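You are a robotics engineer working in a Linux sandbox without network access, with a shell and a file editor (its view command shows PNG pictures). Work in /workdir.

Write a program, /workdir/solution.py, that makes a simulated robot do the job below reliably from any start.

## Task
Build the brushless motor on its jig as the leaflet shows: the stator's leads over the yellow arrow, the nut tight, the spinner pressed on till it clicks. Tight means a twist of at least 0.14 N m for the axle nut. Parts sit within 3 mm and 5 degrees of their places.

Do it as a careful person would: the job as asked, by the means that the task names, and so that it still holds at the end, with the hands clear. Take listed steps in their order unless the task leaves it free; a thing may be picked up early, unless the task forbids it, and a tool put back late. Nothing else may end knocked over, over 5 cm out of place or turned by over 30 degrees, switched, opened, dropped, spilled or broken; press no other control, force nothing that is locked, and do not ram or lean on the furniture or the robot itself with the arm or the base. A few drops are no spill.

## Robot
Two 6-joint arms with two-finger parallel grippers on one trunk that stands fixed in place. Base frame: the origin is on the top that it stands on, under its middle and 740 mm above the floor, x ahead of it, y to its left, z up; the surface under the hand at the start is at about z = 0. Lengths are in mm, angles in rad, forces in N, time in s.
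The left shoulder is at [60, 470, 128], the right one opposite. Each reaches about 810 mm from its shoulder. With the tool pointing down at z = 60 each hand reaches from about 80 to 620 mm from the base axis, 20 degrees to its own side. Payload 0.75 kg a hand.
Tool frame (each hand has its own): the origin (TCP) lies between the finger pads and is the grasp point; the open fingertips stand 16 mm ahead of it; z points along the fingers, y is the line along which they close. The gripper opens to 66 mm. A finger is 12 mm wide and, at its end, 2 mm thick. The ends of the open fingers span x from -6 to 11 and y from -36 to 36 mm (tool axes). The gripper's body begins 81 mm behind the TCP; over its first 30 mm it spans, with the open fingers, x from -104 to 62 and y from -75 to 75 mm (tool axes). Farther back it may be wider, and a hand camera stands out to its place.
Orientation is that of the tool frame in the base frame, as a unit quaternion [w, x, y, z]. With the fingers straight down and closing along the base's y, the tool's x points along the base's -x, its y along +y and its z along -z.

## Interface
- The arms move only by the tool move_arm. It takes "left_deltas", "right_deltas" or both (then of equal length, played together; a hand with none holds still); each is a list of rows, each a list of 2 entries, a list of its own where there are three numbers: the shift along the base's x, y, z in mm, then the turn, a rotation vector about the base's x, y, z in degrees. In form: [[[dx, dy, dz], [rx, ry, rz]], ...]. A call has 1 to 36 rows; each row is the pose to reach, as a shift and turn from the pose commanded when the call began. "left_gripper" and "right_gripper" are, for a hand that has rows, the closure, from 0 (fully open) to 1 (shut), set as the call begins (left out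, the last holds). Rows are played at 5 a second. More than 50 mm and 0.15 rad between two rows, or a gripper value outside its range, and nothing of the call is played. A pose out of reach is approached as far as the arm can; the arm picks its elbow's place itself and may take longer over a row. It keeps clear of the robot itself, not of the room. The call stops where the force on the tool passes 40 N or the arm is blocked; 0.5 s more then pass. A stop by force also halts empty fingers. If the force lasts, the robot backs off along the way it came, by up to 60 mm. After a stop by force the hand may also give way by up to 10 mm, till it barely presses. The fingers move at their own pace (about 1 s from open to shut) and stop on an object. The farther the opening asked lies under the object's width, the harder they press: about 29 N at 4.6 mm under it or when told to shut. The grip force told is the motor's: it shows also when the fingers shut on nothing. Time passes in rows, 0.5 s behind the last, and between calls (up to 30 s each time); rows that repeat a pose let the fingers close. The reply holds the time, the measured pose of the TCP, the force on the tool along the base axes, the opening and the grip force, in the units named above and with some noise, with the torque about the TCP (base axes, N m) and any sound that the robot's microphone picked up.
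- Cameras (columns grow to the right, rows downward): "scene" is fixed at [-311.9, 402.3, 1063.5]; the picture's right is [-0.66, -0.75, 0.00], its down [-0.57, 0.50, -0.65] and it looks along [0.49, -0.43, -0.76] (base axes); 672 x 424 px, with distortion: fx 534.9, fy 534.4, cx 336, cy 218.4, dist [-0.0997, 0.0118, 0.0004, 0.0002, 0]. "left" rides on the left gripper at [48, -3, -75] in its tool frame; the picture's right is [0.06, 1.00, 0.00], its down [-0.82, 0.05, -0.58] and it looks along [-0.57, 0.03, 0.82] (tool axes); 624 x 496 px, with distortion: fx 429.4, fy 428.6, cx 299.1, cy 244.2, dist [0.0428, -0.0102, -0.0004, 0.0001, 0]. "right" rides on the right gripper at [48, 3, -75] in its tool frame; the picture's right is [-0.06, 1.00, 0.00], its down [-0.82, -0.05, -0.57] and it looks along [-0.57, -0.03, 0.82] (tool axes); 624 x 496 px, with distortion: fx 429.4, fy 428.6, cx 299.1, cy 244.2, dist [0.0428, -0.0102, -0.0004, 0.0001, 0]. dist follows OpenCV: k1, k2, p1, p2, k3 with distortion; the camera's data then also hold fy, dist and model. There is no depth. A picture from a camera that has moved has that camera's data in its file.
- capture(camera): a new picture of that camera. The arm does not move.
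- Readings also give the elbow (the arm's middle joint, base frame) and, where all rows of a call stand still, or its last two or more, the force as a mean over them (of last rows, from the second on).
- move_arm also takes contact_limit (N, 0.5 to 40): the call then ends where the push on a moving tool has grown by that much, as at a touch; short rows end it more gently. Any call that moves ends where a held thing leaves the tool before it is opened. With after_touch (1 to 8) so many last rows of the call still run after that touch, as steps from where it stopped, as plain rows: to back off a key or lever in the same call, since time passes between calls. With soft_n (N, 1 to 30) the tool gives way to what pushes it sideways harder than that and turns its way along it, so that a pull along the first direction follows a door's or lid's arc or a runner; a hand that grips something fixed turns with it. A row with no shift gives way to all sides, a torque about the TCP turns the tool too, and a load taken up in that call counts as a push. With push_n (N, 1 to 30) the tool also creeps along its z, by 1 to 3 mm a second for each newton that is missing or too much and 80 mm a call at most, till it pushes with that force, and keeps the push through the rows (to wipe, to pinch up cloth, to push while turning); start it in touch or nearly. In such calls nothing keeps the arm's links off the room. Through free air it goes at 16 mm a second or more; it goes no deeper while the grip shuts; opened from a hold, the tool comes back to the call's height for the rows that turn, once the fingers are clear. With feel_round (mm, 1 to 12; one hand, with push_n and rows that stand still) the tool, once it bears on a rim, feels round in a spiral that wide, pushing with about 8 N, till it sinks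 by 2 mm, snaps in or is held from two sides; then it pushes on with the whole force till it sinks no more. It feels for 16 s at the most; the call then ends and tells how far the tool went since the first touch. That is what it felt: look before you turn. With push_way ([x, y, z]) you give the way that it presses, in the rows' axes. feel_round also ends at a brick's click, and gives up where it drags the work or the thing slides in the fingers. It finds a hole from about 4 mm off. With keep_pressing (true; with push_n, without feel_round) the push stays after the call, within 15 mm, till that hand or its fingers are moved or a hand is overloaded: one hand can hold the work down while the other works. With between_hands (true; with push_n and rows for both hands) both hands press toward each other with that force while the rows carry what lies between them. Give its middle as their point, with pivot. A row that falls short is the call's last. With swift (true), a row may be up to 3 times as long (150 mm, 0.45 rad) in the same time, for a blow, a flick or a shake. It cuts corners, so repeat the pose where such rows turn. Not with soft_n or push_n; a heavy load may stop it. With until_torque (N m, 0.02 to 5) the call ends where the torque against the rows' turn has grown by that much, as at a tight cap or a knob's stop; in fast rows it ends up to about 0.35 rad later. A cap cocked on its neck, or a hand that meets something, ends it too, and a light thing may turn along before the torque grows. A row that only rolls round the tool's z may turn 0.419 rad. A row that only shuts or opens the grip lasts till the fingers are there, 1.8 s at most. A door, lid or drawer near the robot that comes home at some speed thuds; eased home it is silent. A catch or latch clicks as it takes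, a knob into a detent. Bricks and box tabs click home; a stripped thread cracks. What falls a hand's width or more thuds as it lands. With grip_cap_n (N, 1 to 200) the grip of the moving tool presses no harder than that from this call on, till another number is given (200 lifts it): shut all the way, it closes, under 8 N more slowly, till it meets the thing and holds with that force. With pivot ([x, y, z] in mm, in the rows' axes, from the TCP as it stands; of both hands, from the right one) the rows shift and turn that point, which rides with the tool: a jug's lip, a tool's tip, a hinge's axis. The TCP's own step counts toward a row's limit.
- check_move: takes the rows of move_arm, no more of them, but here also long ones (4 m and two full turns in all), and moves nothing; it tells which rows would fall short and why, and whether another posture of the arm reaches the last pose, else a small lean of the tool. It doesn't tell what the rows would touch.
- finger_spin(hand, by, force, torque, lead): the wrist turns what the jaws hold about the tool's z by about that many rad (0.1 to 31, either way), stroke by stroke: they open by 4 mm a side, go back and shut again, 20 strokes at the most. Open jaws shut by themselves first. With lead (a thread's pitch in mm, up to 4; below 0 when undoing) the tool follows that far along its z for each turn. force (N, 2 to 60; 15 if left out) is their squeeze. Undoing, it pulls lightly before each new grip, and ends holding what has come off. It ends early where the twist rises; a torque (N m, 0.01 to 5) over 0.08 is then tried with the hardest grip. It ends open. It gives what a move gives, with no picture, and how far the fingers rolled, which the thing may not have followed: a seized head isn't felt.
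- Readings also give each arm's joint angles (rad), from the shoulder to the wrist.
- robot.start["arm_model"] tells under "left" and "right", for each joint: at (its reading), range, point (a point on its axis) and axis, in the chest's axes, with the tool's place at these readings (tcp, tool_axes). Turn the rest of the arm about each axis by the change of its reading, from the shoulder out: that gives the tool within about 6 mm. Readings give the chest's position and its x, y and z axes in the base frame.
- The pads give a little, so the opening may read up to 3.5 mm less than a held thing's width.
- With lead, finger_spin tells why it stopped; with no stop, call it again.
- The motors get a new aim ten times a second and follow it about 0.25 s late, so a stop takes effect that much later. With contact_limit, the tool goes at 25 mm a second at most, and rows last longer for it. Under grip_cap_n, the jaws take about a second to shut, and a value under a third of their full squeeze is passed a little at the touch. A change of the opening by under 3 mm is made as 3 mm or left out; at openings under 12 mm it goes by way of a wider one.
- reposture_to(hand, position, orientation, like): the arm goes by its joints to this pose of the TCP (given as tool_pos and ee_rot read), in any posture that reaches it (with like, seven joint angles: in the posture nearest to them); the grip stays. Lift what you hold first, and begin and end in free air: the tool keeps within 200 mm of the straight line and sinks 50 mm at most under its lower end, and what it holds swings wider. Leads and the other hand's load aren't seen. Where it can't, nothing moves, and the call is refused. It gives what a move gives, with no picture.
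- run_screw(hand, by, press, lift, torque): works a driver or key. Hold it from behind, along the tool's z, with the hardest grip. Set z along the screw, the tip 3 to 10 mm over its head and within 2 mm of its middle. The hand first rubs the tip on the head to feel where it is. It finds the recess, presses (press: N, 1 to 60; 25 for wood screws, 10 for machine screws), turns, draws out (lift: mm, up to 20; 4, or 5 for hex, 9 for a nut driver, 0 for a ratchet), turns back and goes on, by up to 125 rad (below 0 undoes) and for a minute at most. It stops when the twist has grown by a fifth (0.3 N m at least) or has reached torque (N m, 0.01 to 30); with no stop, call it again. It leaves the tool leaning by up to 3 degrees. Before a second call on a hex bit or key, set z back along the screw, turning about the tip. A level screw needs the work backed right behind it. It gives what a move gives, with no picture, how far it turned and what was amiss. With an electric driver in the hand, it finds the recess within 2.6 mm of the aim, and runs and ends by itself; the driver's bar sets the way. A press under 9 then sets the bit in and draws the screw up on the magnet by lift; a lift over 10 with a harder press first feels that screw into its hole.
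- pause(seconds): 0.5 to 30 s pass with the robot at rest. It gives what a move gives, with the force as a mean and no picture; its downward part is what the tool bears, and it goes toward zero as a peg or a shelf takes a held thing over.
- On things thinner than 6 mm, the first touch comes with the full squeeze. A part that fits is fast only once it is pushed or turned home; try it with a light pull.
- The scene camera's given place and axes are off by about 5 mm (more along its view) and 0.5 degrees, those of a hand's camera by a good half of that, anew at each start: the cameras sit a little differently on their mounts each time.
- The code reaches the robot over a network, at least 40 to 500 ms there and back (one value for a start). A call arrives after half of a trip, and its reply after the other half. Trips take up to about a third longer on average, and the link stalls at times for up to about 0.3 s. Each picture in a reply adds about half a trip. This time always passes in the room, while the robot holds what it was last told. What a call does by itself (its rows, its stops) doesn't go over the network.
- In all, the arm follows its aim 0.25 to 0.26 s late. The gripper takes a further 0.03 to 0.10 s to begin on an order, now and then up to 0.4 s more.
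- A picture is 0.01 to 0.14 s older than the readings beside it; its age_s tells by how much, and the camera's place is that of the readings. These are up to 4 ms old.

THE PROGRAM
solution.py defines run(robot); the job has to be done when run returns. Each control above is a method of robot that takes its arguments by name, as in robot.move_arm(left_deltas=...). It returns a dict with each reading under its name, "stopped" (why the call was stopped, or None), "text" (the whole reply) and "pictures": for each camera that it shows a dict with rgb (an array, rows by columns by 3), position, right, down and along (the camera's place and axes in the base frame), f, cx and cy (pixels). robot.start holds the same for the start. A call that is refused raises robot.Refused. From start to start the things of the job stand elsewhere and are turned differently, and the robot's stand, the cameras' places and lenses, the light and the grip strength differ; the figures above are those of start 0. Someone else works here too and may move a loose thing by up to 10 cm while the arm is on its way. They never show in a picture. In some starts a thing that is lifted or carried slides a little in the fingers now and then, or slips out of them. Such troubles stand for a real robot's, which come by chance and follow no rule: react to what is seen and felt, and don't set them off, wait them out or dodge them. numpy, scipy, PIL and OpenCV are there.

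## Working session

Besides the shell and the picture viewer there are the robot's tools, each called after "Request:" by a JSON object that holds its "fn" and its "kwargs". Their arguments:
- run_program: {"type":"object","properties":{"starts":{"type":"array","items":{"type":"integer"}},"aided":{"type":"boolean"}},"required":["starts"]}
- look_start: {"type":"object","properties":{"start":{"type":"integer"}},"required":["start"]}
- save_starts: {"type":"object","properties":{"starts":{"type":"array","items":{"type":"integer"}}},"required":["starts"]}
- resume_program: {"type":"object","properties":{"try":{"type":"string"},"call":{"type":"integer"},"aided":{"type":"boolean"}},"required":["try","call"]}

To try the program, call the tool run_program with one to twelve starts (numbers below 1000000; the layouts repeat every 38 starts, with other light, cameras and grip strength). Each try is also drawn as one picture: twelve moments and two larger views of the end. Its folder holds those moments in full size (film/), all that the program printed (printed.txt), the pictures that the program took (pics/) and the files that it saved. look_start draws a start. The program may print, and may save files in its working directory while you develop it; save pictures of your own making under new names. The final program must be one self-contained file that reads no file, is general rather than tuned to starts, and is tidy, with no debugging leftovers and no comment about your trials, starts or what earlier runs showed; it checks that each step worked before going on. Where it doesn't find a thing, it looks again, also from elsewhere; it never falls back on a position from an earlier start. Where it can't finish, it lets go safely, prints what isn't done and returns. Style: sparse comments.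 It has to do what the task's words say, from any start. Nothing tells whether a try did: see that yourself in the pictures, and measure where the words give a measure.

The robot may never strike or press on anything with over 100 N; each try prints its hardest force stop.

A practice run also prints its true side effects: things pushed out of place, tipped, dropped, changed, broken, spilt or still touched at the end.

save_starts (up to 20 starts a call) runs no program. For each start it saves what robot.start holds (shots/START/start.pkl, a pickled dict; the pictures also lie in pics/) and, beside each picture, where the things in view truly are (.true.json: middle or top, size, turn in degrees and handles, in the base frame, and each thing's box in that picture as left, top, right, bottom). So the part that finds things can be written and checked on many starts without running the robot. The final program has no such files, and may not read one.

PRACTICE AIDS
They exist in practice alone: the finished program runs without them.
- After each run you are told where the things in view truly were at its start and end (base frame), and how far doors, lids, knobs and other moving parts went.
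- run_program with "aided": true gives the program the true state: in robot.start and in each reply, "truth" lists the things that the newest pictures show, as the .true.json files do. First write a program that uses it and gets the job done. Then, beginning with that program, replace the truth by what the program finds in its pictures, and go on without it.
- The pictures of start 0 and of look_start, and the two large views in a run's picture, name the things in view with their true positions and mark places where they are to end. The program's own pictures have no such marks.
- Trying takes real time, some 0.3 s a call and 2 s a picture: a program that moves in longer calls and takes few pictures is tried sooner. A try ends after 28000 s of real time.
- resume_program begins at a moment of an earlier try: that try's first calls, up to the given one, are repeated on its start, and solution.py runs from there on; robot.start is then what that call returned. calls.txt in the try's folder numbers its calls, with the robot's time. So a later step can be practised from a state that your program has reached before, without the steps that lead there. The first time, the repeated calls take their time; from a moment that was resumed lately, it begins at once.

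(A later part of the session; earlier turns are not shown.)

```bash
cd /workdir && cat src/60_room.py src/65_moves.py src/70_job.py
```

```text
# ---------------------------------------------------------------- keeping clear

class Solid:
    """A box, or a cylinder along z, between two corners in some frame."""

    def __init__(self, T, low, high, turned=False):
        low, high = np.array(low, float), np.array(high, float)
        self.into, self.half, self.turned = inv(T @ shift((low + high) / 2)), (high - low) / 2, turned

    def distance(self, points):
        local = abs(apply(self.into, points))
        gaps = local - self.half
        if self.turned:
            gaps = np.stack([norm(local[..., :2]) - self.half[0], gaps[..., 2]], -1)
        return norm(np.maximum(gaps, 0)) + np.minimum(gaps.max(-1), 0)


def cylinder(T, radius, low, high):
    return Solid(T, (-radius, -radius, low), (radius, radius, high), True)


def part_solids(part, T):
    if part is BELL:
        return [cylinder(T, 28.3, 0, 20), cylinder(T, 16.5, 20, 41)]
    leads = [Solid(T, (20, -6, 0), (44, 6, 5))] if part is STATOR else []
    return [cylinder(T, part.radius, 0, part.height)] + leads


def lattice(low, high, step):
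    axes = [np.linspace(a, b, int(np.ceil((b - a) / step)) + 1) for a, b in zip(low, high)]
    return np.stack(np.meshgrid(*axes), -1).reshape(-1, 3)


@functools.lru_cache
def gripper_balls(width):
    """Balls (x, y, z, radius) that cover the gripper, in the tool's frame."""
    balls = []
    for depth in (0, 3, 7, 12, 18, 25, 33, 42, 52, 63, 74):
        front, thick = 8.7 + 0.22 * depth + max(0, depth - 40) * 0.7, 1.8 + 0.37 * min(depth, 55)
        points = lattice((-1.4 - 0.167 * depth, 0, 0), (front, thick, 0), 5 + depth / 5)
        for s in (-1, 1):
            balls.append(np.c_[(points + [0, width / 2, 16 - depth]) * [1, s, 1], np.full(len(points), depth / 25)])
    for low, high, step in [((-22, -72, -108), (29, 72, -84), 19), ((32, -12, -93), (60, 12, -70), 14),
                            ((-103, -24, -152), (-20, 24, -103), 25)]:
        points = lattice(low, high, step)
        balls.append(np.c_[points, np.full(len(points), 8)])
    balls.append([[0, 0, z, 48] for z in (-150, -180, -210)])
    return np.concatenate(balls)


def load_balls(part, held):
    rings = [arc(r, z, 12, ANY)[:, 0] for r in (part.radius, part.radius / 2) for z in (0, part.height / 2)]
    points = np.concatenate(rings + [[Z * part.height]] + ([[X * 33, X * 44]] if part is STATOR else []))
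    return np.c_[apply(held, points), np.zeros(len(points))]


class Room:
    """What stands about, as lists of solids under names."""

    def __init__(self):
        base = np.eye(4)
        self.solids = {
            "table": [Solid(base, (-2000, -2000, -100), (2000, 2000, 0))],
            "walls": [Solid(base, (-2000, -900, 0), (2000, -640, 2000)),
                      Solid(base, (740, -2000, 0), (900, 2000, 2000))],
            "robot": [cylinder(base, 60, 0, 600)]
            + [cylinder(shift([60, y, 0]), r, 0, z) for y in (-470, 470) for r, z in ((105, 22), (65, 150))]}

    def gaps(self, poses, balls, skip=()):
        """The gap to each solid at each pose."""
        poses = np.reshape(poses, (-1, 4, 4))
        points = balls[:, :3] @ poses[:, :3, :3].transpose(0, 2, 1) + poses[:, None, :3, 3]
        solids = [solid for name, group in self.solids.items() if name not in skip for solid in group]
        return np.array([(solid.distance(points) - balls[:, 3]).min(1) for solid in solids]).T

    def crowding(self, poses, balls, skip=(), room=8):
        """A cost for each pose that grows as things come near, and is infinite where they touch."""
        gaps = self.gaps(poses, balls, skip)
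        return np.where(gaps.min(1) < 0.3, np.inf, (np.maximum(1 - gaps / room, 0) ** 2).sum(1))


# ---------------------------------------------------------------- planning moves

HOVER = 36.0
PAD = 3.6  # The middle of the finger pads lies this far toward the camera from the tool's axis.


def within_reach(hand, T):
    """Joints for a pose, or for one a little nearer to or farther from the shoulder."""
    outward = unit((T[:3, 3] - hand.chain.shoulder) * [1, 1, 0])
    for change in (0, -15, 15, -35, 35, -70, 70, -120):
        q = hand.joints(shift(outward * change) @ T)
        if q is not None:
            return q
    return None


def twist(hand, tools):
    """How far the wrist has to roll for these tool poses."""
    outward = unit((tools[..., :3, 3] - hand.chain.shoulder) * [1, 1, 0])
    return np.arccos(np.clip((tools[..., :3, 1] * np.cross(Z, outward)).sum(-1), -1, 1))


def route(hand, room, goal, balls):
    """A clear path of joint poses to a goal, as low as it can be; None if there is none."""
    end, now = hand.joints(goal), hand.tool()
    if end is None:
        return None
    middle = pose(facing(0), [290, 0.5 * hand.chain.shoulder[1], 230])
    for height, detour in [(0, []), (70, []), (115, []), (150, []), (200, []), (260, []), (170, [middle])]:
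        raised = [[shift(Z * (height - T[2, 3])) @ T] if T[2, 3] < height - 5 else [] for T in (now, goal)]
        stops = [hand.q, *(within_reach(hand, T) for T in raised[0] + detour + raised[1]), end]
        if any(q is None for q in stops):
            continue
        legs = list(zip(stops, stops[1:]))
        poses = np.array([now] + [hand.tool(q) for a, b in legs for q in hand.between(a, b, 10)])
        gaps = room.gaps(poses, balls)
        needed = [gaps[k] - 1 + 0.25 * norm(poses[:, :3, 3] - poses[k, :3, 3])[:, None] for k in (0, -1)]
        if (gaps >= np.minimum(12, np.minimum(*needed))).all():
            path = [q for a, b in legs for q in [a] + hand.between(a, b)][1:]
            if hand.allowed(path):
                return path
    return None


def viewpoint(hand, target, turn, lean, distance):
    """The tool pose from which the camera sees a target just beyond the fingertips."""
    R = facing(azimuth(target - hand.chain.shoulder) + turn, lean)
    return pose(R, target - R @ (hand.seat[:3, 3] + distance * np.array([-0.45, 0, 0.893])))


def grasps(part):
    """Tool poses in a part's frame, with a cost for each."""
    yaws, leans = np.radians(np.arange(0, 360, 10)), np.radians([0, 8, -8, 15, -15, 23, -23])
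    pad = np.array([PAD, 0, 13])
    if part is STATOR:
        yaws = [yaw for yaw in np.radians(np.arange(15, 360, 30)) if abs(np.sin(yaw)) < 0.8]
    if part is NUT:
        pad[0], leans = 0, [0]
    found = []
    for yaw in yaws:
        for lean in leans:
            R = facing(yaw, lean)
            found.append((pose(R, Z * (part.tips + 3 + 4 * abs(np.sin(lean))) - R @ pad), 12 * lean ** 2))
    return np.array([T for T, _ in found]), np.array([cost for _, cost in found])


def side_grasps(T):
    """Grasps on the lying spinner that leave it reachable from above once it is turned upright."""
    found = []
    for yaw in azimuth(T[2, :2]) + np.radians([0, 180, 12, -12, 168, 192]):
        for lean in np.radians(np.arange(-80, 81, 5)):
            R = facing(yaw, lean)
            if (T[:3, :3] @ R)[2, 2] < -0.6:
                found.append((pose(R, Z * SPINNER.tips - R @ [PAD, 0, 8]),
                              2 * (abs(lean) - 0.95) ** 2 + 5 * abs((T[:3, :3] @ R)[2, 1])))
    return np.array([G for G, _ in found]), np.array([cost for _, cost in found])


def spun(T, count=24):
    return np.array([T @ pose(rot(Z * 2 * np.pi * k / count)) for k in range(count)])


def best_place(hand, room, part, held, places, rise):
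    """The cheapest of a part's end poses that the hand can take it down to, and its cost."""
    tools = places @ inv(held)
    costs = room.crowding(tools, gripper_balls(part.waist + 6), [part]) + 0.5 * twist(hand, tools) ** 2
    for k in np.argsort(costs)[:40]:
        if costs[k] == np.inf:
            break
        ends = [hand.joints(shift(Z * up) @ tools[k]) for up in (-3, rise)]
        if all(q is not None and hand.chain.at_ease(q) for q in ends):
            return places[k], costs[k]
    return None, np.inf


def best_grasps(hand, room, part, T, choices, places, rise):
    """Grasps that are clear and in reach at both ends, as (cost, grasp, opening), best first."""
    options = []
    for spare, extra in ((15, 0), (9, 1.5)):
        opening = min(66, round(part.waist + spare))
        tools = T @ choices[0]
        costs = choices[1] + extra + 0.15 * twist(hand, tools) ** 2
        for back in (0, 15, HOVER):
            costs = costs + room.crowding(tools @ shift(-Z * back), gripper_balls(opening), [part]) / 2
        options += [(cost, G, opening) for cost, G in zip(costs, choices[0]) if cost < np.inf]
    found = []
    for cost, G, opening in sorted(options, key=lambda option: option[0]):
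        tool = T @ G
        ends = (hand.joints(U) for U in (tool, tool @ shift(-Z * HOVER), shift(Z * 30) @ tool))
        if all(q is not None and hand.chain.at_ease(q) for q in ends):
            cost += best_place(hand, room, part, inv(G), places, rise)[1]
            if cost < np.inf:
                found.append((cost, G, opening))
            if len(found) == 6:
                break
    return sorted(found, key=lambda option: option[0])


# ---------------------------------------------------------------- handling

LOOSE, CLOSE = [6, 6, 6, 0.15, 0.15, 0.15], [2.5, 2.5, 2.5, 0.05, 0.05, 0.05]
PARKING = {"left": pose(facing(0), [330, 450, 260]), "right": pose(facing(0), [330, -450, 260])}


def refit(picture, part, T, slack, reaches=(10, 7, 4, 3, 2, 2)):
    slack = slack if part is STATOR else [*slack[:5], 1e-3]
    return Fit([picture], part.shape, T, slack, reaches)


class Bench:
    """The two hands and what is known of the things round them."""

    def __init__(self, robot):
        self.robot = robot
        self.right, self.left = Hand(robot, "right"), Hand(robot, "left")
        self.room = Room()
        self.jig = None
        self.stack = []

    def set_jig(self, T):
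        self.jig = T
        self.room.solids["jig"] = [Solid(T, (-50, -60, 0), (50, 60, JIG_TOP)), cylinder(T, 42, 0, 26),
                                   cylinder(T, 5, 0, AXLE_TOP)]

    def travel(self, hand, goal, part=None, held=None):
        balls = gripper_balls(round(hand.width))
        if part:
            balls = np.concatenate([balls, load_balls(part, held)])
        path = route(hand, self.room, goal, balls)
        done = path is not None and hand.follow(path)
        say("travel", hand.side, goal[:3, 3], path and len(path), done, hand.tool()[:3, 3] - goal[:3, 3], hand.reply["stopped"]) #dev
        return done

    def view(self, hand, target, wishes):
        """A picture of a target from the first of some (turn, lean, distance) that can be reached."""
        for wish in wishes:
            T = viewpoint(hand, target, *wish)
            sight = np.linspace(apply(T, hand.seat[:3, 3]), target, 12)[:-3]
            if (hand.joints(T) is not None and self.room.gaps(T, gripper_balls(66)).min() > 15
                    and self.room.gaps(np.eye(4), np.c_[sight, np.zeros(9)], ["jig"]).min() > 5
                    and self.travel(hand, T)):
                return hand.look()
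        return None

    def calibrate(self, hand):
        """Learns an arm's flaws by looking at the jig from several sides."""
        if hand is self.right:
            views = [[(turn, lean, distance)] for turn, lean, distance in [
                (0, 0, 320), (0, -0.3, 215), (1.2, 0.1, 210), (2.3, -0.1, 210), (0, 0.1, 205),
                (-1.2, 0.1, 210), (-2.3, -0.1, 210), (-0.6, -0.2, 270), (0.5, 0.45, 230)]]
        else:
            views = [[(turn, lean + more, distance + 150 * more) for more in np.arange(0, 0.65, 0.1)]
                     for turn, lean, distance in [(0, 0.1, 340), (0.35, 0.3, 290), (-0.35, 0.3, 290),
                                                  (0, 0.5, 260), (0, 0.2, 250)]]
        pictures = []
        for wishes in views:
            picture = self.view(hand, apply(self.jig, Z * 35), wishes)
            if picture is None:
                continue
            pictures.append(picture)
            if len(pictures) == 1:
                hand.find_fingers(pictures)
                picture.pose = hand.camera(picture.q)
            guess = self.jig
            if len(hand.sights) < 3:
                guess = spot_jig(picture, self.jig[:3, 3], 60, azimuth(self.jig[:3, 0]) + np.arange(-2, 3) * 0.07)[0]
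            fit = Fit([picture], jig_shape(self.stack), guess, [30, 30, 30, 0.1, 0.1, 0.1], (10, 7, 5, 3, 2, 2))
            say("cal", hand.side, fit.hits, fit.quality, offset(self.jig, fit.pose) * DEG) #dev
            if fit.quality > 0.55 and fit.hits > 40:
                hand.learn(picture, self.jig, fit)
        if len(hand.sights) < 2 or not hand.find_fingers(pictures):
            raise Trouble(f"the {hand.side} arm could not take its bearings from the jig")
        hand.learn()
        say("flaws", hand.flaws[:12] * 1000, hand.flaws[12:15], hand.flaws[15:18] * 1000, hand.flaws[18:], offset(hand.mount, hand.seat) * DEG, hand.bias) #dev

    def take(self, hand, part, T, grasp, opening):
        """Grips a part and lifts it; gives its pose in the hand."""
        hand.grip(opening)
        if not self.travel(hand, T @ grasp @ shift(-Z * HOVER)):
            raise Trouble(f"no way to the {part.name}")
        for slack, back in ((LOOSE, 4), (CLOSE, 0)):
            fit = refit(hand.look(), part, T, slack)
            say("take", part.name, fit.hits, fit.quality, offset(T, fit.pose) * DEG, "truth", truth(part, fit.pose)) #dev
            if fit.quality < 0.6:
                raise Trouble(f"the {part.name} is not where it was")
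            T = fit.pose
            if back:
                hand.slide(T @ grasp @ shift(-Z * back))
        ok = hand.settle(T @ grasp, 0.7, 0.8, 0.02, (PAD, 0, 13))
        say("settled", ok, offset(T @ grasp, hand.tool()) * DEG, hand.force) #dev
        hand.grip(0)
        say("gripped", hand.width, hand.reply[hand.side + "_grasp_force"], offset(T @ grasp, hand.tool()) * DEG, hand.force) #dev
        held = inv(hand.tool()) @ T
        del self.room.solids[part]
        hand.slide(shift(Z * 28) @ hand.tool())
        return self.check_hold(hand, part, held, hand.look())

    def check_hold(self, hand, part, held, picture):
        if hand.width < part.waist - 8:
            raise Trouble(f"the {part.name} is not in the hand")
        tool = hand.tool()
        fit = refit(picture, part, tool @ held, [3, 3, 3, 0.08, 0.08, 0.08])
        say("hold", part.name, hand.width, fit.hits, fit.quality, offset(held, inv(tool) @ fit.pose) * DEG, "truth", truth(part, fit.pose)) #dev
        if fit.quality < 0.55:
            raise Trouble(f"the {part.name} has turned in the hand")
        return inv(tool) @ fit.pose

    def sight_jig(self, picture, part=None, T=None):
        """The jig's pose as this picture has it, leaving out what a part at T covers."""
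        view = copy.copy(picture)
        view.free = picture.free.copy()
        if part:
            view.hide(view.project(np.concatenate([arc(part.radius + 1, z, 16, ANY)[:, 0] for z in (0, part.height)]), T))
        fit = Fit([view], jig_shape(self.stack), self.jig, [1.5, 1.5, 1, 0.004, 0.004, 0.006], (7, 5, 3, 2, 2))
        say("jig", fit.hits, fit.quality, offset(self.jig, fit.pose) * DEG) #dev
        return fit.pose if fit.quality > 0.5 and fit.hits > 20 else self.jig

    def line_up(self, hand, part, held, place, height):
        """Brings the held part's foot over the axle at a height; gives the pose in the hand and the jig's."""
        spin = pose((inv(self.jig) @ place)[:3, :3])
        for _ in range(4):
            picture = hand.look()
            held = self.check_hold(hand, part, held, picture)
            jig = self.sight_jig(picture, part, hand.tool() @ held)
            miss = offset(jig @ shift(Z * height) @ spin, hand.tool() @ held)
            say("miss", miss * DEG) #dev
            if norm(miss[:2]) < 0.6 and abs(miss[2]) < 1.5 and norm(miss[3:5]) < 0.025:
                break
            hand.settle(jig @ shift(Z * height) @ spin @ inv(held), 0.4, 1.0, 0.012, held[:3, 3])
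        return held, jig
```

```bash
cd /workdir && cat build.sh devlog.py d2.py d3.py a5.py fv.py; python3 tab.py
```

```text
#!/bin/bash
# build.sh final | build.sh [dev files]; lines ending in "#dev" are dropped from the final build
cd /workdir
if [ "$1" = final ]; then cat src/*.py | grep -v '#dev$' > solution.py; else cat src/*.py "$@" > solution.py; fi
python3 -c "import ast;ast.parse(open('solution.py').read())"


import pickle as _pk, time as _tm, traceback as _tb
DEG=np.array([1,1,1,57.3,57.3,57.3])
NAMES={'stator':'wound stator','bearing':'ball bearing','spacer':'brass spacer','rotor bell':'rotor bell','collar':'axle collar','nut':'axle nut','spinner':'spinner cap'}
SPY=None
class Spy:
    def __init__(s,robot):
        global SPY; SPY=s
        s._r=robot; s.start=robot.start; s.Refused=robot.Refused; s.log=[]; s.truth=robot.start.get('truth'); s.n=0; s.f=open('dev.txt','w'); s.fits=[]; s.shots=[]
    def __getattr__(s,name):
        fn=getattr(s._r,name)
        def call(**kw):
            o=fn(**kw); s.n+=1
            if 'truth' in o: s.truth=o['truth']
            s.log.append((s.n,name,kw,{k:(v if k!='pictures' else {c:{a:(b if a!='rgb' else cv2.imencode('.png',b)[1]) for a,b in p.items()} for c,p in v.items()}) for k,v in o.items()}))
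            for k in o:
                if 'sound' in k or 'heard' in k: say('SOUND',k,o[k])
            return o
        return call
    def save(s,**extra): _pk.dump(dict(start=dict(s.start),log=s.log,fits=s.fits,shots=s.shots,**extra),open('log.pkl','wb'))
def say(*a):
    if SPY is None: return
    with np.printoptions(suppress=True,precision=1,floatmode='fixed',linewidth=200): print(f'[{SPY.n}]',*[round(float(x),2) if isinstance(x,float) else x for x in a],file=SPY.f,flush=True)
def truth(part,T):
    if SPY is None or not SPY.truth: return ''
    c=apply(T,part.middle+(X*11 if part is STATOR else 0)); ts=[t for t in SPY.truth if t['name']==NAMES[part.name]]
    if not ts: return None
    t=min(ts,key=lambda t:norm(c-t['centre'])); return f"{(c-t['centre']).round(1)} T{np.degrees(tilt(T)):.0f}/{t['tilt']}"
_look=Hand.look
def _look2(h):
    p=_look(h); p.n=SPY.n; p.side=h.side; SPY.shots.append((SPY.n,h.side,p.pose.copy(),h.width,h.seat.copy(),p.q.copy())); return p
Hand.look=_look2
_fit=Fit.__init__
def _fit2(f,pictures,shape,*a,**k):
    _fit(f,pictures,shape,*a,**k); p=pictures[0]
    if SPY is not None and hasattr(p,'n'): SPY.fits.append((p.n,getattr(shape,'__name__',''),p.project(shape(apply(inv(f.pose),p.eye))[:,0],f.pose).astype(np.float32),f.hits,f.quality,f.pose))
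Fit.__init__=_fit2
def true_pose(part,t):
    c=np.array(t['centre']); a=np.radians(t['yaw'])
    if part is SPINNER: return pose(swing(Z,heading(a)),c-heading(a)*25.5)
    if part is STATOR: return pose(rot(Z*(a-np.pi/2)),c-heading(a-np.pi/2)*11-Z*9)
    return shift(c-part.middle)
def room_from_truth(b,T):
    for t in T:
        U=pose(rot(Z*np.radians(t['yaw'])),[*t['centre'][:2],0])
        if 'board' in t['name']: b.room.solids[t['name']]=[Solid(U,(-80,-95,0),(80,95,12)),Solid(U,(-90,80,0),(90,95,34))]
        if 'leaflet' in t['name']: b.room.solids['leaflet']=[Solid(U@shift([0,-98,0])@pose(rot(-X*.45)),(-210,0,0),(210,100,300))]
        if 'jig' in t['name']: b.set_jig(shift([*t['centre'][:2],0]))
SEQ=[(STATOR,25.4),(BEARING,43),(SPACER,51),(BEARING,60),(BELL,30),(COLLAR,68),(NUT,76),(SPINNER,60)]
def job(r):
    b=Bench(r); T0=r.truth; room_from_truth(b,T0); R=b.right
    b.travel(b.left,PARKING['left']); b.calibrate(R)
    where={}
    for k,(part,seat) in enumerate(SEQ):
        ts=sorted([t for t in T0 if t['name']==NAMES[part.name]],key=lambda t:t['centre'][1])
        where[k]=true_pose(part,ts[-1 if k==3 else 0]); b.room.solids[k]=part_solids(part,where[k])
    for k,(part,seat) in enumerate(SEQ):
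        say('=====',part.name); T=where[k]; del b.room.solids[k]; b.room.solids[part]=part_solids(part,T); R.grip(66)
        p=b.view(R,apply(T,part.middle),[(t,l,d) for d in(190,240) for l in(0,.25,.5) for t in(0,.7,-.7,1.5,-1.5)])
        ts=[t for t in r.truth if t['name']==NAMES[part.name]]
        if ts: T=true_pose(part,min(ts,key=lambda t:norm(t['centre']-T[:3,3])))
        T=refit(p,part,T,LOOSE).pose
        places=b.jig@shift(Z*seat); places=np.array([places@pose(rot(Z*np.pi))]) if part is STATOR else spun(places)
        rise=AXLE_TOP+14-seat+(6 if part is SPINNER else 0)
        G=best_grasps(R,b.room,part,T,side_grasps(T) if part is SPINNER else grasps(part),places,rise)
        say('grasps',[(round(c,1),round(float(np.degrees(np.arccos(-(T@g)[2,2])))),o) for c,g,o in G])
        held=b.take(R,part,T,G[0][1],G[0][2])
        place,_=best_place(R,b.room,part,held,places,rise)
        b.travel(R,shift(Z*rise)@place@inv(held),part,held)
        top=AXLE_TOP+4+(6 if part is SPINNER else 0)
        held,jig=b.line_up(R,part,held,place,top); spin=pose((inv(b.jig)@place)[:3,:3])
        for z in list(np.arange(top-7,seat+2,-7.))+[seat+1,seat-2]+([seat-6,seat-10,seat-14,seat-18] if part is SPINNER else []):
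            ok=R.slide(jig@shift(Z*z)@spin@inv(held),3); say('down',z,ok,(inv(jig)@R.tool()@held)[:3,3],R.force,R.width,R.reply['stopped'])
        p=R.look(); f=refit(p,part,R.tool()@held,CLOSE); say('seated',f.quality,offset(b.jig,f.pose)*DEG,offset(held,inv(R.tool())@f.pose)*DEG,truth(part,f.pose),[t for t in r.truth if t['name']==NAMES[part.name]])
        if part is NUT:
            for _ in range(3):
                o=r.finger_spin(hand='right',by=12,force=15,torque=.2,lead=1.25); R.note(o); R.aim=R.q+R.lag.mean(0)
                say('spin',{k:v for k,v in o.items() if not k.startswith(('left','chest','text','truth'))}); p=R.look(); say([t for t in r.truth if t['name']==NAMES[part.name]])
                if 'tight' in o['text'] or 'twist' in o['text']: break
        R.grip(part.waist+14); R.slide(shift(Z*(rise+6))@R.tool())
        p=R.look(); f=refit(p,part,f.pose,CLOSE); say('after',f.quality,offset(b.jig,f.pose)*DEG,[t for t in r.truth if t['name']==NAMES[part.name]])
        b.stack.append((part.radius,seat,seat+part.height) if part is not BELL else (28.3,seat,seat+20))
        if part is BELL: b.stack.append((16.5,seat+20,seat+41))
        b.room.solids['jig']+=part_solids(part,place)
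    b.travel(R,PARKING['right'])
def run(robot):
    r=Spy(robot); t0=_tm.time()
    try: job(r)
    except Exception: say(_tb.format_exc())
    say('time',_tm.time()-t0,_tm.process_time()); r.save()
def run(robot):
    r=Spy(robot); b=Bench(r); rng=np.random.default_rng(int(abs(robot.start['right_tool_pos'][0])*10)); out=[]
    b.travel(b.left,PARKING['left']); b.travel(b.right,PARKING['right'])
    for k in range(420):
        h=b.left if k%4==0 else b.right
        if k%4==3:
            a=rng.uniform(-1.2,1.6); p=[60,-470,0]+heading(a)*rng.uniform(90,240)
        else:
            a=rng.uniform(-1.6,1.3)*(-1 if h is b.left else 1); p=heading(a)*rng.uniform(90,260)
        T=pose(facing(rng.uniform(-3.14,3.14),rng.uniform(-.4,.4)),p+Z*rng.uniform(20,140)); q=h.joints(T)
        if q is None: continue
        o=r.check_move(**{h.side+'_deltas':h.rows([h.q+(q-h.q)*s for s in(.5,1)])})
        out.append((h.side,T,q,o['text']))
    r.log=[]; r.save(out=out)
from ds import *
import collections,re
O=sum([pickle.load(open(f'runs/010_start{s}/log.pkl','rb'))['out'] for s in(13,33)],[])
print(collections.Counter(re.sub(r'[-\d.]+','',o[3].split(';')[0].split('(')[-1]) for o in O))
B=gripper_balls(66); rows=[]
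for side,T,q,t in O:
    P=apply(T,B[:,:3]); bad='fall short' in t
    dm=(norm(P[:,:2])-B[:,3]); db=norm(P[:,:2]-[60,-470])-B[:,3]
    rows.append((bad,dm.min(),P[dm.argmin(),2],db.min(),P[db.argmin(),2],dm.argmin(),side=='left',q[2],q[1],q[4],'body' in t,*T[:3,3],*P[dm.argmin(),:2]))
R=np.array(rows); M=R[R[:,1]<R[:,3]]
for lo in range(-20,140,10):
    k=(M[:,1]>=lo)&(M[:,1]<lo+10); print('mast',lo,k.sum(),M[k,0].sum())
print(M[(M[:,0]==1)&(M[:,1]>75)][:25].round(1))
print(M[(M[:,0]==0)&(M[:,1]<60)][:25].round(1))
M=R[R[:,1]>R[:,3]]
for lo in range(-20,200,15):
    k=(M[:,3]>=lo)&(M[:,3]<lo+15); print('base',lo,k.sum(),M[k,0].sum())
import sys,pickle,glob,cv2,numpy as np
from mont import mont
# fv.py cols scale run:n[:x0,y0,x1,y1] ...
cols,sc=int(sys.argv[1]),float(sys.argv[2]); ims=[]; L={}; run=None
for a in sys.argv[3:]:
    f=a.split(':')
    if '_' in f[0]: run=f.pop(0)
    n=int(f[0])
    if run not in L: L[run]=pickle.load(open(f'runs/{run}/log.pkl','rb'))
    n,_,_,o=[l for l in L[run]['log'] if l[0]<=n and l[1]=='capture'][-1]
    im=cv2.imdecode(list(o['pictures'].values())[0]['rgb'],1)[...,::-1]; box=[int(x) for x in f[1].split(',')] if len(f)>1 else [0,0,im.shape[1],im.shape[0]]
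    im=im[box[1]:box[3],box[0]:box[2]]; g=min(2,125/np.percentile(im,75)); im=cv2.resize(np.clip(im*max(g,1.),0,255).astype(np.uint8),None,fx=sc,fy=sc,interpolation=cv2.INTER_CUBIC if sc>1 else cv2.INTER_AREA)
    last={}
    for m,name,pts,hits,q,T in L[run]['fits']:
        if m==n and (name not in last or hits>=last[name][1]): last[name]=(pts,hits,q)
    for k,(name,(pts,hits,q)) in enumerate(last.items()):
        for u in (pts-box[:2]+.5)*sc-.5:
            if abs(u).max()<3000: cv2.circle(im,(int(round(u[0])),int(round(u[1]))),1,[(0,255,0),(255,0,255),(255,255,0)][k%3],-1)
    cv2.putText(im,f"{run[-8:]} {n} "+' '.join(f'{k[:4]} {v[2]:.2f}' for k,v in last.items()),(3,14),0,.5,(0,255,255),1); ims.append(im)
cv2.imwrite('pics/m.png',mont(ims,cols))
--- 0 [288.0, -2.4, 215.0] [377.2, -428.9, 287.6] [-311.9  402.3 1063.5] [0.1, -0.1, 128.0]
wound stator [205, 102, 9] y179; ball bearing [353, 131, 23] y-102; ball bearing [331, 28, 23] y-102; brass spacer [423, 8, 24] y-102; rotor bell [309, -390, 33] y-103; axle collar [179, -348, 22] y-65; axle nut [215, -375, 19] y170; spinner cap [476, -298, 19] y-69 T91; stator B [395, 65, 17] y-102; motor jig [330, -150, 43] y-90; rotor B [248, -365, 17] y-65; motor leaflet [619, -150, 133] y-90
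--- 1 [288.0, 22.5, 259.9] [278.7, -218.2, 323.5] [-182.1  441.6  636.2] [-0.2, -0.0, 128.2]
wound stator [109, 65, 9] y-124; ball bearing [175, 86, 23] y-60; ball bearing [228, -5, 23] y-60; brass spacer [310, 42, 24] y-60; rotor bell [317, -317, 33] y-52; axle collar [266, -345, 22] y-62; axle nut [456, -87, 7] y-19; spinner cap [385, -423, 31] y-63 T91; stator B [250, 66, 17] y-60; motor jig [330, -150, 43] y-90; rotor B [335, -359, 17] y-62; motor leaflet [610, -137, 133] y-89
--- 2 [396.6, 470.5, 281.9] [294.6, -296.9, 286.0] [-42.8 605.4 892.3] [0.1, -0.0, 128.1]
wound stator [419, 135, 23] y-25 T26; ball bearing [302, 140, 23] y-109; ball bearing [268, 40, 23] y-109; brass spacer [358, 10, 24] y-109; rotor bell [199, -287, 21] y-154; axle collar [272, -282, 22] y-86; axle nut [345, -476, 7] y-159; spinner cap [444, -428, 19] y14 T91; rotor B [330, -323, 17] y-86; motor jig [330, -150, 43] y-90; motor leaflet [593, -103, 133] y-91
--- 3 [396.6, 469.7, 294.3] [356.5, -414.6, 301.1] [-126.   583.5  842.5] [0.0, 0.1, 127.9]
wound stator [226, 51, 9] y175; ball bearing [348, 119, 23] y-106; ball bearing [320, 18, 23] y-106; brass spacer [411, -8, 24] y-106; rotor bell [278, -457, 27] y-97 T14; axle collar [296, -295, 22] y-90; axle nut [241, -341, 7] y129; spinner cap [444, -183, 19] y147 T91; rotor B [350, -340, 17] y-90; motor jig [330, -150, 43] y-90; motor leaflet [619, -150, 133] y-90
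--- 4 [341.7, 87.7, 216.1] [287.3, -206.0, 320.7] [ 53.2 133.5 960.1] [0.0, 0.0, 128.1]
wound stator [274, 162, 9] y77; ball bearing [339, 106, 23] y-98; ball bearing [325, 2, 23] y-98; brass spacer [419, -11, 24] y-98; rotor bell [456, -132, 21] y-11; axle collar [253, -337, 22] y-71; axle nut [134, -159, 7] y-61; spinner cap [280, -415, 32] y105 T87; stator B [386, 44, 17] y-98; motor jig [330, -150, 43] y-90; rotor B [319, -362, 17] y-71; motor leaflet [613, -102, 133] y-89
--- 5 [396.2, 470.7, 250.6] [358.3, -460.3, 256.2] [-73.7 701.9 801.2] [-0.1, -0.1, 128.0]
wound stator [214, -98, 9] y148; ball bearing [304, 5, 23] y-99; brass spacer [398, -9, 24] y-99; rotor bell [401, -254, 33] y178; axle collar [297, -292, 22] y-93; axle nut [480, -422, 7] y-97; spinner cap [209, -274, 19] y167 T91; rotor B [349, -340, 17] y-93; motor jig [330, -150, 43] y-90
--- 6 [287.4, 16.4, 215.4] [326.3, -359.8, 326.0] [-245.   502.5  425.8] [-0.1, -0.1, 128.0]
wound stator [319, 120, 17] y-51 T14; ball bearing [195, 143, 23] y-124; ball bearing [136, 56, 23] y-124; brass spacer [215, 3, 24] y-124; rotor bell [383, -384, 33] y-100; axle collar [330, -281, 22] y-93; axle nut [245, -272, 7] y-5; spinner cap [264, -472, 19] y24 T91; stator B [209, 67, 17] y-124; motor jig [330, -150, 43] y-90; rotor B [383, -329, 17] y-93; motor leaflet [605, -137, 133] y-91
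--- 7 [287.6, 16.5, 215.3] [318.9, -329.7, 292.5] [ -90.6 -126.9  949.3] [-0.0, -0.2, 128.0]
wound stator [176, 51, 14] y-154 T16; ball bearing [259, 135, 23] y-99; ball bearing [243, 31, 23] y-99; brass spacer [337, 17, 24] y-99; rotor bell [205, -90, 21] y-9; axle collar [317, -285, 22] y-84; axle nut [421, -276, 19] y20; spinner cap [222, -214, 19] y-146 T91; stator B [305, 72, 17] y-99; motor jig [330, -150, 43] y-90; rotor B [376, -325, 17] y-84; motor leaflet [600, -150, 133] y-91
--- 8 [395.2, 470.9, 203.5] [302.6, -354.1, 345.3] [-218.4  689.2  783.8] [-0.1, -0.1, 128.0]
ball bearing [279, 88, 23] y-91; ball bearing [278, -17, 23] y-91; brass spacer [373, -18, 24] y-91; rotor bell [433, -474, 21] y-85; axle collar [323, -278, 22] y-95; axle nut [158, -179, 7] y-153; spinner cap [435, -367, 31] y-48 T91; rotor B [374, -327, 17] y-95; motor jig [330, -150, 43] y-90
--- 9 [287.3, 20.4, 215.2] [327.5, -313.4, 253.9] [ -91.7 -172.3  918.7] [-0.0, -0.1, 128.0]
wound stator [305, 150, 18] y-77 T27; ball bearing [251, 91, 23] y-75; ball bearing [278, -10, 23] y-75; brass spacer [370, 14, 24] y-75; rotor bell [267, -388, 27] y-77 T15; axle collar [333, -338, 22] y-93; axle nut [185, -106, 7] y37; spinner cap [460, -159, 19] y95 T91; stator B [319, 52, 17] y-75; motor jig [330, -150, 43] y-90; rotor B [386, -385, 17] y-93; motor leaflet [612, -136, 133] y-92
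--- 10 [288.5, -7.2, 215.6] [309.9, -404.2, 292.6] [ -36.4 -175.8  970.5] [-0.1, -0.1, 128.0]
wound stator [305, 163, 9] y-76; ball bearing [268, 99, 23] y-97; ball bearing [256, -6, 23] y-97; brass spacer [350, -17, 24] y-97; rotor bell [465, -337, 21] y93; axle collar [284, -283, 22] y-89; axle nut [339, -481, 7] y173; spinner cap [447, -152, 19] y-173 T91; stator B [316, 37, 17] y-97; motor jig [330, -150, 43] y-90; rotor B [339, -327, 17] y-89; motor leaflet [619, -150, 133] y-90
--- 11 [289.0, -6.5, 214.5] [344.6, -478.8, 259.9] [ 108.8 -396.9  966.2] [-0.1, -0.1, 127.9]
wound stator [216, -142, 9] y-73; ball bearing [261, 91, 23] y-72; ball bearing [293, -9, 23] y-72; brass spacer [383, 19, 24] y-72; rotor bell [200, -379, 21] y63; axle collar [322, -337, 22] y-95; axle nut [400, -254, 7] y-173; spinner cap [294, -505, 19] y61 T91; stator B [330, 55, 17] y-72; motor jig [330, -150, 43] y-90; rotor B [373, -386, 17] y-95; motor leaflet [610, -203, 133] y-91
--- 12 [395.3, 469.4, 203.1] [318.4, -412.9, 342.3] [-151.5  542.8  978. ] [-0.1, -0.0, 128.1]
wound stator [180, -51, 9] y126; ball bearing [292, 117, 23] y-102; ball bearing [271, 14, 23] y-102; brass spacer [363, -6, 24] y-102; rotor bell [377, -482, 21] y-117; axle collar [317, -320, 22] y-85; axle nut [59, -256, 7] y119; spinner cap [424, -115, 19] y32 T91; rotor B [376, -360, 17] y-85; motor jig [330, -150, 43] y-90; motor leaflet [599, -194, 133] y-88
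--- 13 [287.5, 20.1, 215.1] [336.4, -247.4, 256.1] [ 54.5 312.7 866.1] [-0.0, -0.1, 128.0]
wound stator [146, 32, 9] y46; ball bearing [222, 93, 23] y-95; ball bearing [214, -12, 23] y-95; brass spacer [308, -20, 24] y-95; rotor bell [198, -250, 21] y-166; axle collar [290, -280, 22] y-91; axle nut [467, -89, 7] y-27; spinner cap [417, -481, 19] y127 T91; stator B [273, 33, 17] y-95; rotor B [345, -325, 17] y-91; motor jig [330, -150, 43] y-90; motor leaflet [617, -237, 133] y-90
--- 14 [394.9, 469.8, 203.1] [299.7, -394.0, 317.5] [-297.2  602.9  820.3] [0.3, 0.2, 128.1]
wound stator [120, -155, 9] y-112; ball bearing [157, 43, 23] y-71; ball bearing [192, -56, 23] y-71; brass spacer [282, -25, 24] y-71; rotor bell [361, -219, 21] y30; axle collar [240, -382, 22] y-83; axle nut [141, -240, 7] y-27; spinner cap [192, -480, 20] y-158 T123; rotor B [300, -420, 17] y-83; motor jig [230, -200, 43] y-90; motor leaflet [519, -200, 133] y-90
--- 15 [288.2, -1.8, 215.7] [384.1, -434.0, 239.1] [-33.7 174.4 838.6] [-0.1, 0.2, 127.9]
wound stator [395, 37, 21] y171; ball bearing [266, 57, 23] y-79; ball bearing [286, -46, 23] y-79; brass spacer [379, -29, 24] y-79; rotor bell [210, -420, 21] y-178; axle collar [295, -345, 22] y-90; axle nut [541, -391, 7] y88; spinner cap [324, -523, 19] y-103 T91; stator B [330, 13, 17] y-79; rotor B [350, -390, 17] y-90; motor jig [330, -200, 43] y-90; motor leaflet [585, -141, 133] y-96
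--- 16 [395.3, 469.9, 203.2] [342.3, -405.1, 317.2] [-113.7  559.4 1001.6] [0.0, 0.0, 127.9]
wound stator [105, 39, 9] y32; ball bearing [154, 116, 23] y-78; ball bearing [175, 13, 23] y-78; brass spacer [268, 32, 24] y-78; rotor bell [151, -268, 21] y84; axle collar [245, -295, 22] y-90; axle nut [453, -389, 7] y-172; spinner cap [378, -92, 19] y-101 T91; rotor B [300, -340, 17] y-90; motor jig [280, -150, 43] y-90; motor leaflet [560, -92, 133] y-90
--- 17 [395.2, 471.0, 203.6] [318.0, -398.3, 339.7] [-319.9 -451.7  864.6] [0.0, 0.1, 128.0]
wound stator [292, 188, 9] y-129; ball bearing [147, 96, 23] y-83; ball bearing [160, -8, 23] y-83; brass spacer [254, 4, 24] y-83; rotor bell [106, -211, 21] y-14; axle collar [210, -288, 22] y-92; axle nut [135, -321, 7] y-164; spinner cap [330, -111, 19] y-116 T91; rotor B [264, -335, 17] y-92; motor leaflet [514, -190, 133] y-89; motor jig [230, -150, 43] y-90
--- 18 [394.8, 470.6, 203.0] [336.8, -379.7, 331.9] [-653.3  767.7  897.4] [0.0, -0.1, 128.0]
wound stator [223, 74, 9] y154; ball bearing [202, -19, 23] y-87; ball bearing [208, -124, 23] y-87; brass spacer [302, -118, 24] y-87; rotor bell [161, -239, 21] y23; axle collar [277, -374, 22] y-91; axle nut [346, -382, 19] y-17; spinner cap [237, -573, 19] y-51 T91; rotor B [331, -420, 17] y-91; motor leaflet [546, -290, 133] y-90; motor jig [280, -250, 43] y-90
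--- 19 [288.3, -5.6, 215.0] [333.4, -415.5, 279.9] [ 108.6 -182.   990.2] [-0.1, 0.0, 128.1]
wound stator [270, 92, 9] y88; ball bearing [319, 34, 23] y-84; ball bearing [329, -71, 23] y-84; brass spacer [424, -62, 24] y-84; rotor bell [224, -417, 27] y-101 T14; axle collar [293, -363, 22] y-93; axle nut [343, -405, 19] y131; spinner cap [204, -213, 19] y58 T91; stator B [379, -16, 17] y-84; rotor B [345, -411, 17] y-93; motor jig [330, -200, 43] y-90; motor leaflet [597, -196, 133] y-90
--- 20 [396.0, 469.7, 245.4] [371.9, -378.3, 251.0] [-482.3  787.4 1062. ] [0.1, -0.0, 128.1]
wound stator [103, 65, 9] y3; ball bearing [228, 129, 23] y-98; ball bearing [214, 25, 23] y-98; brass spacer [308, 11, 24] y-98; rotor bell [328, -293, 33] y46; axle collar [255, -312, 22] y-91; axle nut [354, -225, 7] y-23; spinner cap [231, -391, 31] y-154 T91; rotor B [309, -359, 17] y-91; motor leaflet [519, -150, 133] y-90; motor jig [230, -150, 43] y-90
--- 21 [288.1, -4.9, 215.0] [321.4, -488.6, 259.1] [-249.4  242.3  736.2] [-0.0, -0.0, 127.9]
wound stator [188, 78, 9] y-100; ball bearing [311, 130, 23] y-88; ball bearing [314, 25, 23] y-88; brass spacer [409, 28, 24] y-88; rotor bell [207, -363, 21] y-85; axle collar [294, -279, 22] y-90; axle nut [393, -455, 7] y-74; spinner cap [331, -400, 30] y85 T90; stator B [368, 77, 17] y-88; motor jig [330, -150, 43] y-90; rotor B [349, -324, 17] y-90; motor leaflet [592, -131, 133] y-88
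--- 22 [287.9, -8.7, 215.5] [324.6, -385.7, 244.7] [-77.9  -8.2 666.3] [0.1, -0.0, 127.9]
wound stator [440, -94, 9] y-114; ball bearing [309, 125, 23] y-103; ball bearing [286, 23, 23] y-103; brass spacer [378, 2, 24] y-103; rotor bell [349, -405, 33] y-47; axle collar [289, -323, 22] y-97; axle nut [581, -378, 7] y-18; spinner cap [458, -373, 19] y74 T91; stator B [350, 59, 17] y-103; rotor B [338, -375, 17] y-97; motor jig [330, -150, 43] y-90; motor leaflet [604, -117, 133] y-89
--- 23 [395.2, 470.5, 203.5] [273.2, -317.0, 313.8] [-202.7  740.1 1206.1] [0.1, 0.1, 127.9]
wound stator [423, 143, 9] y98; ball bearing [311, 42, 23] y-73; ball bearing [341, -59, 23] y-73; brass spacer [432, -31, 24] y-73; rotor bell [442, -504, 33] y-106; axle collar [349, -367, 22] y-94; axle nut [242, -364, 7] y-23; spinner cap [198, -226, 19] y53 T91; motor jig [330, -200, 43] y-90; rotor B [400, -415, 17] y-94; motor leaflet [619, -200, 133] y-90
--- 24 [395.2, 471.2, 202.9] [293.0, -298.7, 341.4] [-254.5  629.8  759.6] [0.0, 0.1, 128.0]
wound stator [416, 78, 9] y23; ball bearing [237, 81, 23] y-89; ball bearing [238, -24, 23] y-89; brass spacer [333, -23, 24] y-89; rotor bell [150, -49, 21] y11; axle collar [223, -278, 22] y-98; axle nut [181, -350, 19] y95; spinner cap [340, -336, 31] y81 T95; rotor B [272, -330, 17] y-98; motor jig [280, -150, 43] y-90; motor leaflet [569, -150, 133] y-90
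--- 25 [288.0, 11.4, 215.1] [281.9, -309.0, 348.3] [-158.1  210.   891.9] [0.0, 0.1, 128.0]
wound stator [149, 65, 15] y-44 T17; ball bearing [269, 138, 23] y-122; ball bearing [213, 50, 23] y-122; brass spacer [293, -1, 24] y-122; rotor bell [443, -175, 21] y-67; axle collar [324, -335, 22] y-82; axle nut [444, -433, 19] y-102; spinner cap [219, -211, 19] y160 T91; stator B [286, 62, 17] y-122; motor jig [330, -150, 43] y-90; rotor B [385, -372, 17] y-82; motor leaflet [610, -172, 133] y-89
--- 26 [350.8, 39.7, 215.4] [304.8, -286.3, 329.3] [  59.1  -86.7 1021.1] [-0.0, 0.1, 128.1]
wound stator [352, 168, 17] y-49 T17; ball bearing [262, 131, 23] y-97; ball bearing [250, 26, 23] y-97; brass spacer [344, 15, 24] y-97; rotor bell [199, -293, 21] y77; axle collar [327, -276, 22] y-91; axle nut [200, -169, 7] y-117; spinner cap [330, -479, 19] y134 T91; stator B [310, 69, 17] y-97; motor jig [330, -150, 43] y-90; rotor B [381, -322, 17] y-91; motor leaflet [607, -150, 133] y-88
--- 27 [287.9, -2.7, 215.1] [326.9, -488.7, 240.0] [-117.5 -272.5  980.2] [-0.1, -0.1, 127.9]
wound stator [184, 158, 16] y85 T17; ball bearing [191, 104, 23] y-89; ball bearing [193, -1, 23] y-89; brass spacer [288, 0, 24] y-89; rotor bell [320, -265, 33] y-47; axle collar [214, -301, 22] y-81; axle nut [267, -397, 19] y112; spinner cap [230, -487, 19] y-69 T91; stator B [247, 50, 17] y-89; motor jig [230, -150, 43] y-90; rotor B [275, -337, 17] y-81; motor leaflet [506, -137, 133] y-87
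--- 28 [288.4, -8.3, 215.2] [346.4, -402.2, 270.7] [  52.4 -176.2  997.9] [-0.1, 0.2, 127.9]
wound stator [336, 102, 21] y65; ball bearing [233, 101, 23] y-101; ball bearing [213, -2, 23] y-101; brass spacer [306, -20, 24] y-101; rotor bell [224, -211, 21] y-156; axle collar [308, -336, 22] y-80; axle nut [382, -438, 19] y142; spinner cap [216, -310, 19] y-97 T91; stator B [276, 37, 17] y-101; motor jig [330, -150, 43] y-90; rotor B [370, -371, 17] y-80; motor leaflet [593, -143, 133] y-90
--- 29 [395.4, 470.3, 203.4] [260.9, -327.0, 320.6] [-29.1 530.4 957. ] [-0.0, -0.2, 127.9]
wound stator [352, 116, 9] y-115; ball bearing [309, 72, 23] y-115; ball bearing [264, -24, 23] y-115; brass spacer [351, -64, 24] y-115; rotor bell [365, -528, 26] y179 T13; axle collar [228, -372, 22] y-86; axle nut [218, -290, 7] y104; spinner cap [211, -197, 19] y-115 T91; rotor B [286, -413, 17] y-86; motor jig [330, -200, 43] y-90; motor leaflet [601, -196, 133] y-93
--- 30 [336.2, 105.1, 246.2] [301.0, -184.7, 268.0] [-177.9  534.2  457.3] [0.0, -0.1, 128.1]
wound stator [429, 97, 9] y5; ball bearing [262, 167, 23] y-109; ball bearing [227, 68, 23] y-109; brass spacer [317, 36, 24] y-109; rotor bell [198, -69, 21] y-10; axle collar [295, -305, 22] y-121; axle nut [305, -57, 7] y-32; spinner cap [261, -406, 31] y33 T91; stator B [296, 97, 17] y-109; motor jig [330, -150, 43] y-90; motor leaflet [564, -174, 133] y-91; rotor B [320, -372, 17] y-121
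--- 31 [396.2, 470.6, 240.2] [382.8, -410.7, 244.9] [-82.9 470.3 962. ] [0.1, -0.1, 128.1]
wound stator [205, -1, 9] y122; ball bearing [254, 111, 23] y-73; ball bearing [286, 11, 23] y-73; brass spacer [376, 40, 24] y-73; rotor bell [204, -342, 21] y84; axle collar [295, -295, 22] y-90; axle nut [376, -284, 19] y158; spinner cap [244, -475, 19] y73 T91; rotor B [350, -340, 17] y-90; motor jig [330, -150, 43] y-90; motor leaflet [582, -60, 133] y-94
--- 32 [396.1, 469.8, 233.5] [338.3, -356.9, 239.5] [-113.   482.2  907.1] [-0.3, 0.2, 127.9]
wound stator [463, -73, 9] y164; ball bearing [294, 93, 23] y-85; ball bearing [303, -12, 23] y-85; brass spacer [397, -4, 24] y-85; rotor bell [215, -164, 21] y-147; axle collar [227, -295, 22] y-86; axle nut [299, -395, 19] y140; spinner cap [111, -266, 19] y-171 T91; rotor B [285, -335, 17] y-86; motor jig [330, -150, 43] y-90; motor leaflet [617, -159, 133] y-90
--- 33 [288.7, 3.8, 215.3] [298.5, -346.9, 325.1] [  17.6 -219.2  997.6] [0.0, -0.0, 128.0]
wound stator [127, 21, 9] y-143; ball bearing [176, 86, 23] y-71; ball bearing [211, -13, 23] y-71; brass spacer [300, 19, 24] y-71; rotor bell [422, -260, 33] y-108; axle collar [323, -292, 22] y-89; axle nut [440, -185, 7] y-126; spinner cap [387, -379, 31] y-68 T91; stator B [246, 52, 17] y-71; motor jig [330, -150, 43] y-90; rotor B [379, -336, 17] y-89; motor leaflet [607, -193, 133] y-91
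--- 34 [396.3, 470.4, 259.1] [358.9, -436.5, 265.8] [-81.3 498.6 962.6] [0.1, -0.1, 128.2]
wound stator [285, 213, 9] y-133; ball bearing [199, 142, 23] y-88; ball bearing [203, 37, 23] y-88; brass spacer [298, 41, 24] y-88; rotor bell [249, -486, 21] y160; axle collar [249, -296, 22] y-84; axle nut [317, -271, 19] y155; spinner cap [426, -354, 19] y92 T91; rotor B [308, -336, 17] y-84; motor jig [280, -150, 43] y-90; motor leaflet [563, -143, 133] y-89
--- 35 [395.7, 471.1, 203.3] [269.5, -229.5, 316.7] [-100.9  559.4  906.9] [-0.0, 0.1, 128.0]
wound stator [416, 119, 21] y-151; ball bearing [319, 161, 23] y-125; ball bearing [259, 74, 23] y-125; brass spacer [337, 20, 24] y-125; rotor bell [235, -472, 27] y-15 T14; axle collar [272, -338, 22] y-76; axle nut [241, -146, 7] y-53; spinner cap [326, -433, 31] y19 T91; motor jig [330, -150, 43] y-90; rotor B [336, -368, 17] y-76; motor leaflet [600, -186, 133] y-86; stator B [333, 84, 17] y-125
--- 36 [395.2, 469.8, 203.4] [380.7, -438.8, 310.2] [-271.   693.3 1218. ] [-0.0, 0.1, 128.0]
wound stator [161, -119, 9] y52; ball bearing [271, 47, 23] y-99; ball bearing [254, -57, 23] y-99; brass spacer [347, -72, 24] y-99; rotor bell [416, -218, 21] y-93; axle collar [302, -354, 22] y-126; axle nut [180, -246, 7] y27; spinner cap [212, -506, 19] y-91 T91; rotor B [320, -423, 17] y-126; motor leaflet [565, -194, 133] y-90; motor jig [280, -200, 43] y-90
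--- 37 [286.9, 28.6, 268.6] [443.0, -347.0, 217.1] [ -63.3   16.5 1013.8] [-0.1, -0.1, 128.0]
wound stator [337, 102, 23] y85 T5; ball bearing [249, 109, 23] y-61; ball bearing [299, 17, 23] y-61; brass spacer [383, 63, 24] y-61; rotor bell [201, -86, 21] y79; axle collar [304, -287, 22] y-97; axle nut [76, -289, 7] y178; spinner cap [441, -90, 19] y-9 T91; rotor B [354, -338, 17] y-97; motor leaflet [597, -173, 133] y-90; stator B [323, 88, 17] y-61; motor jig [330, -150, 43] y-90
```

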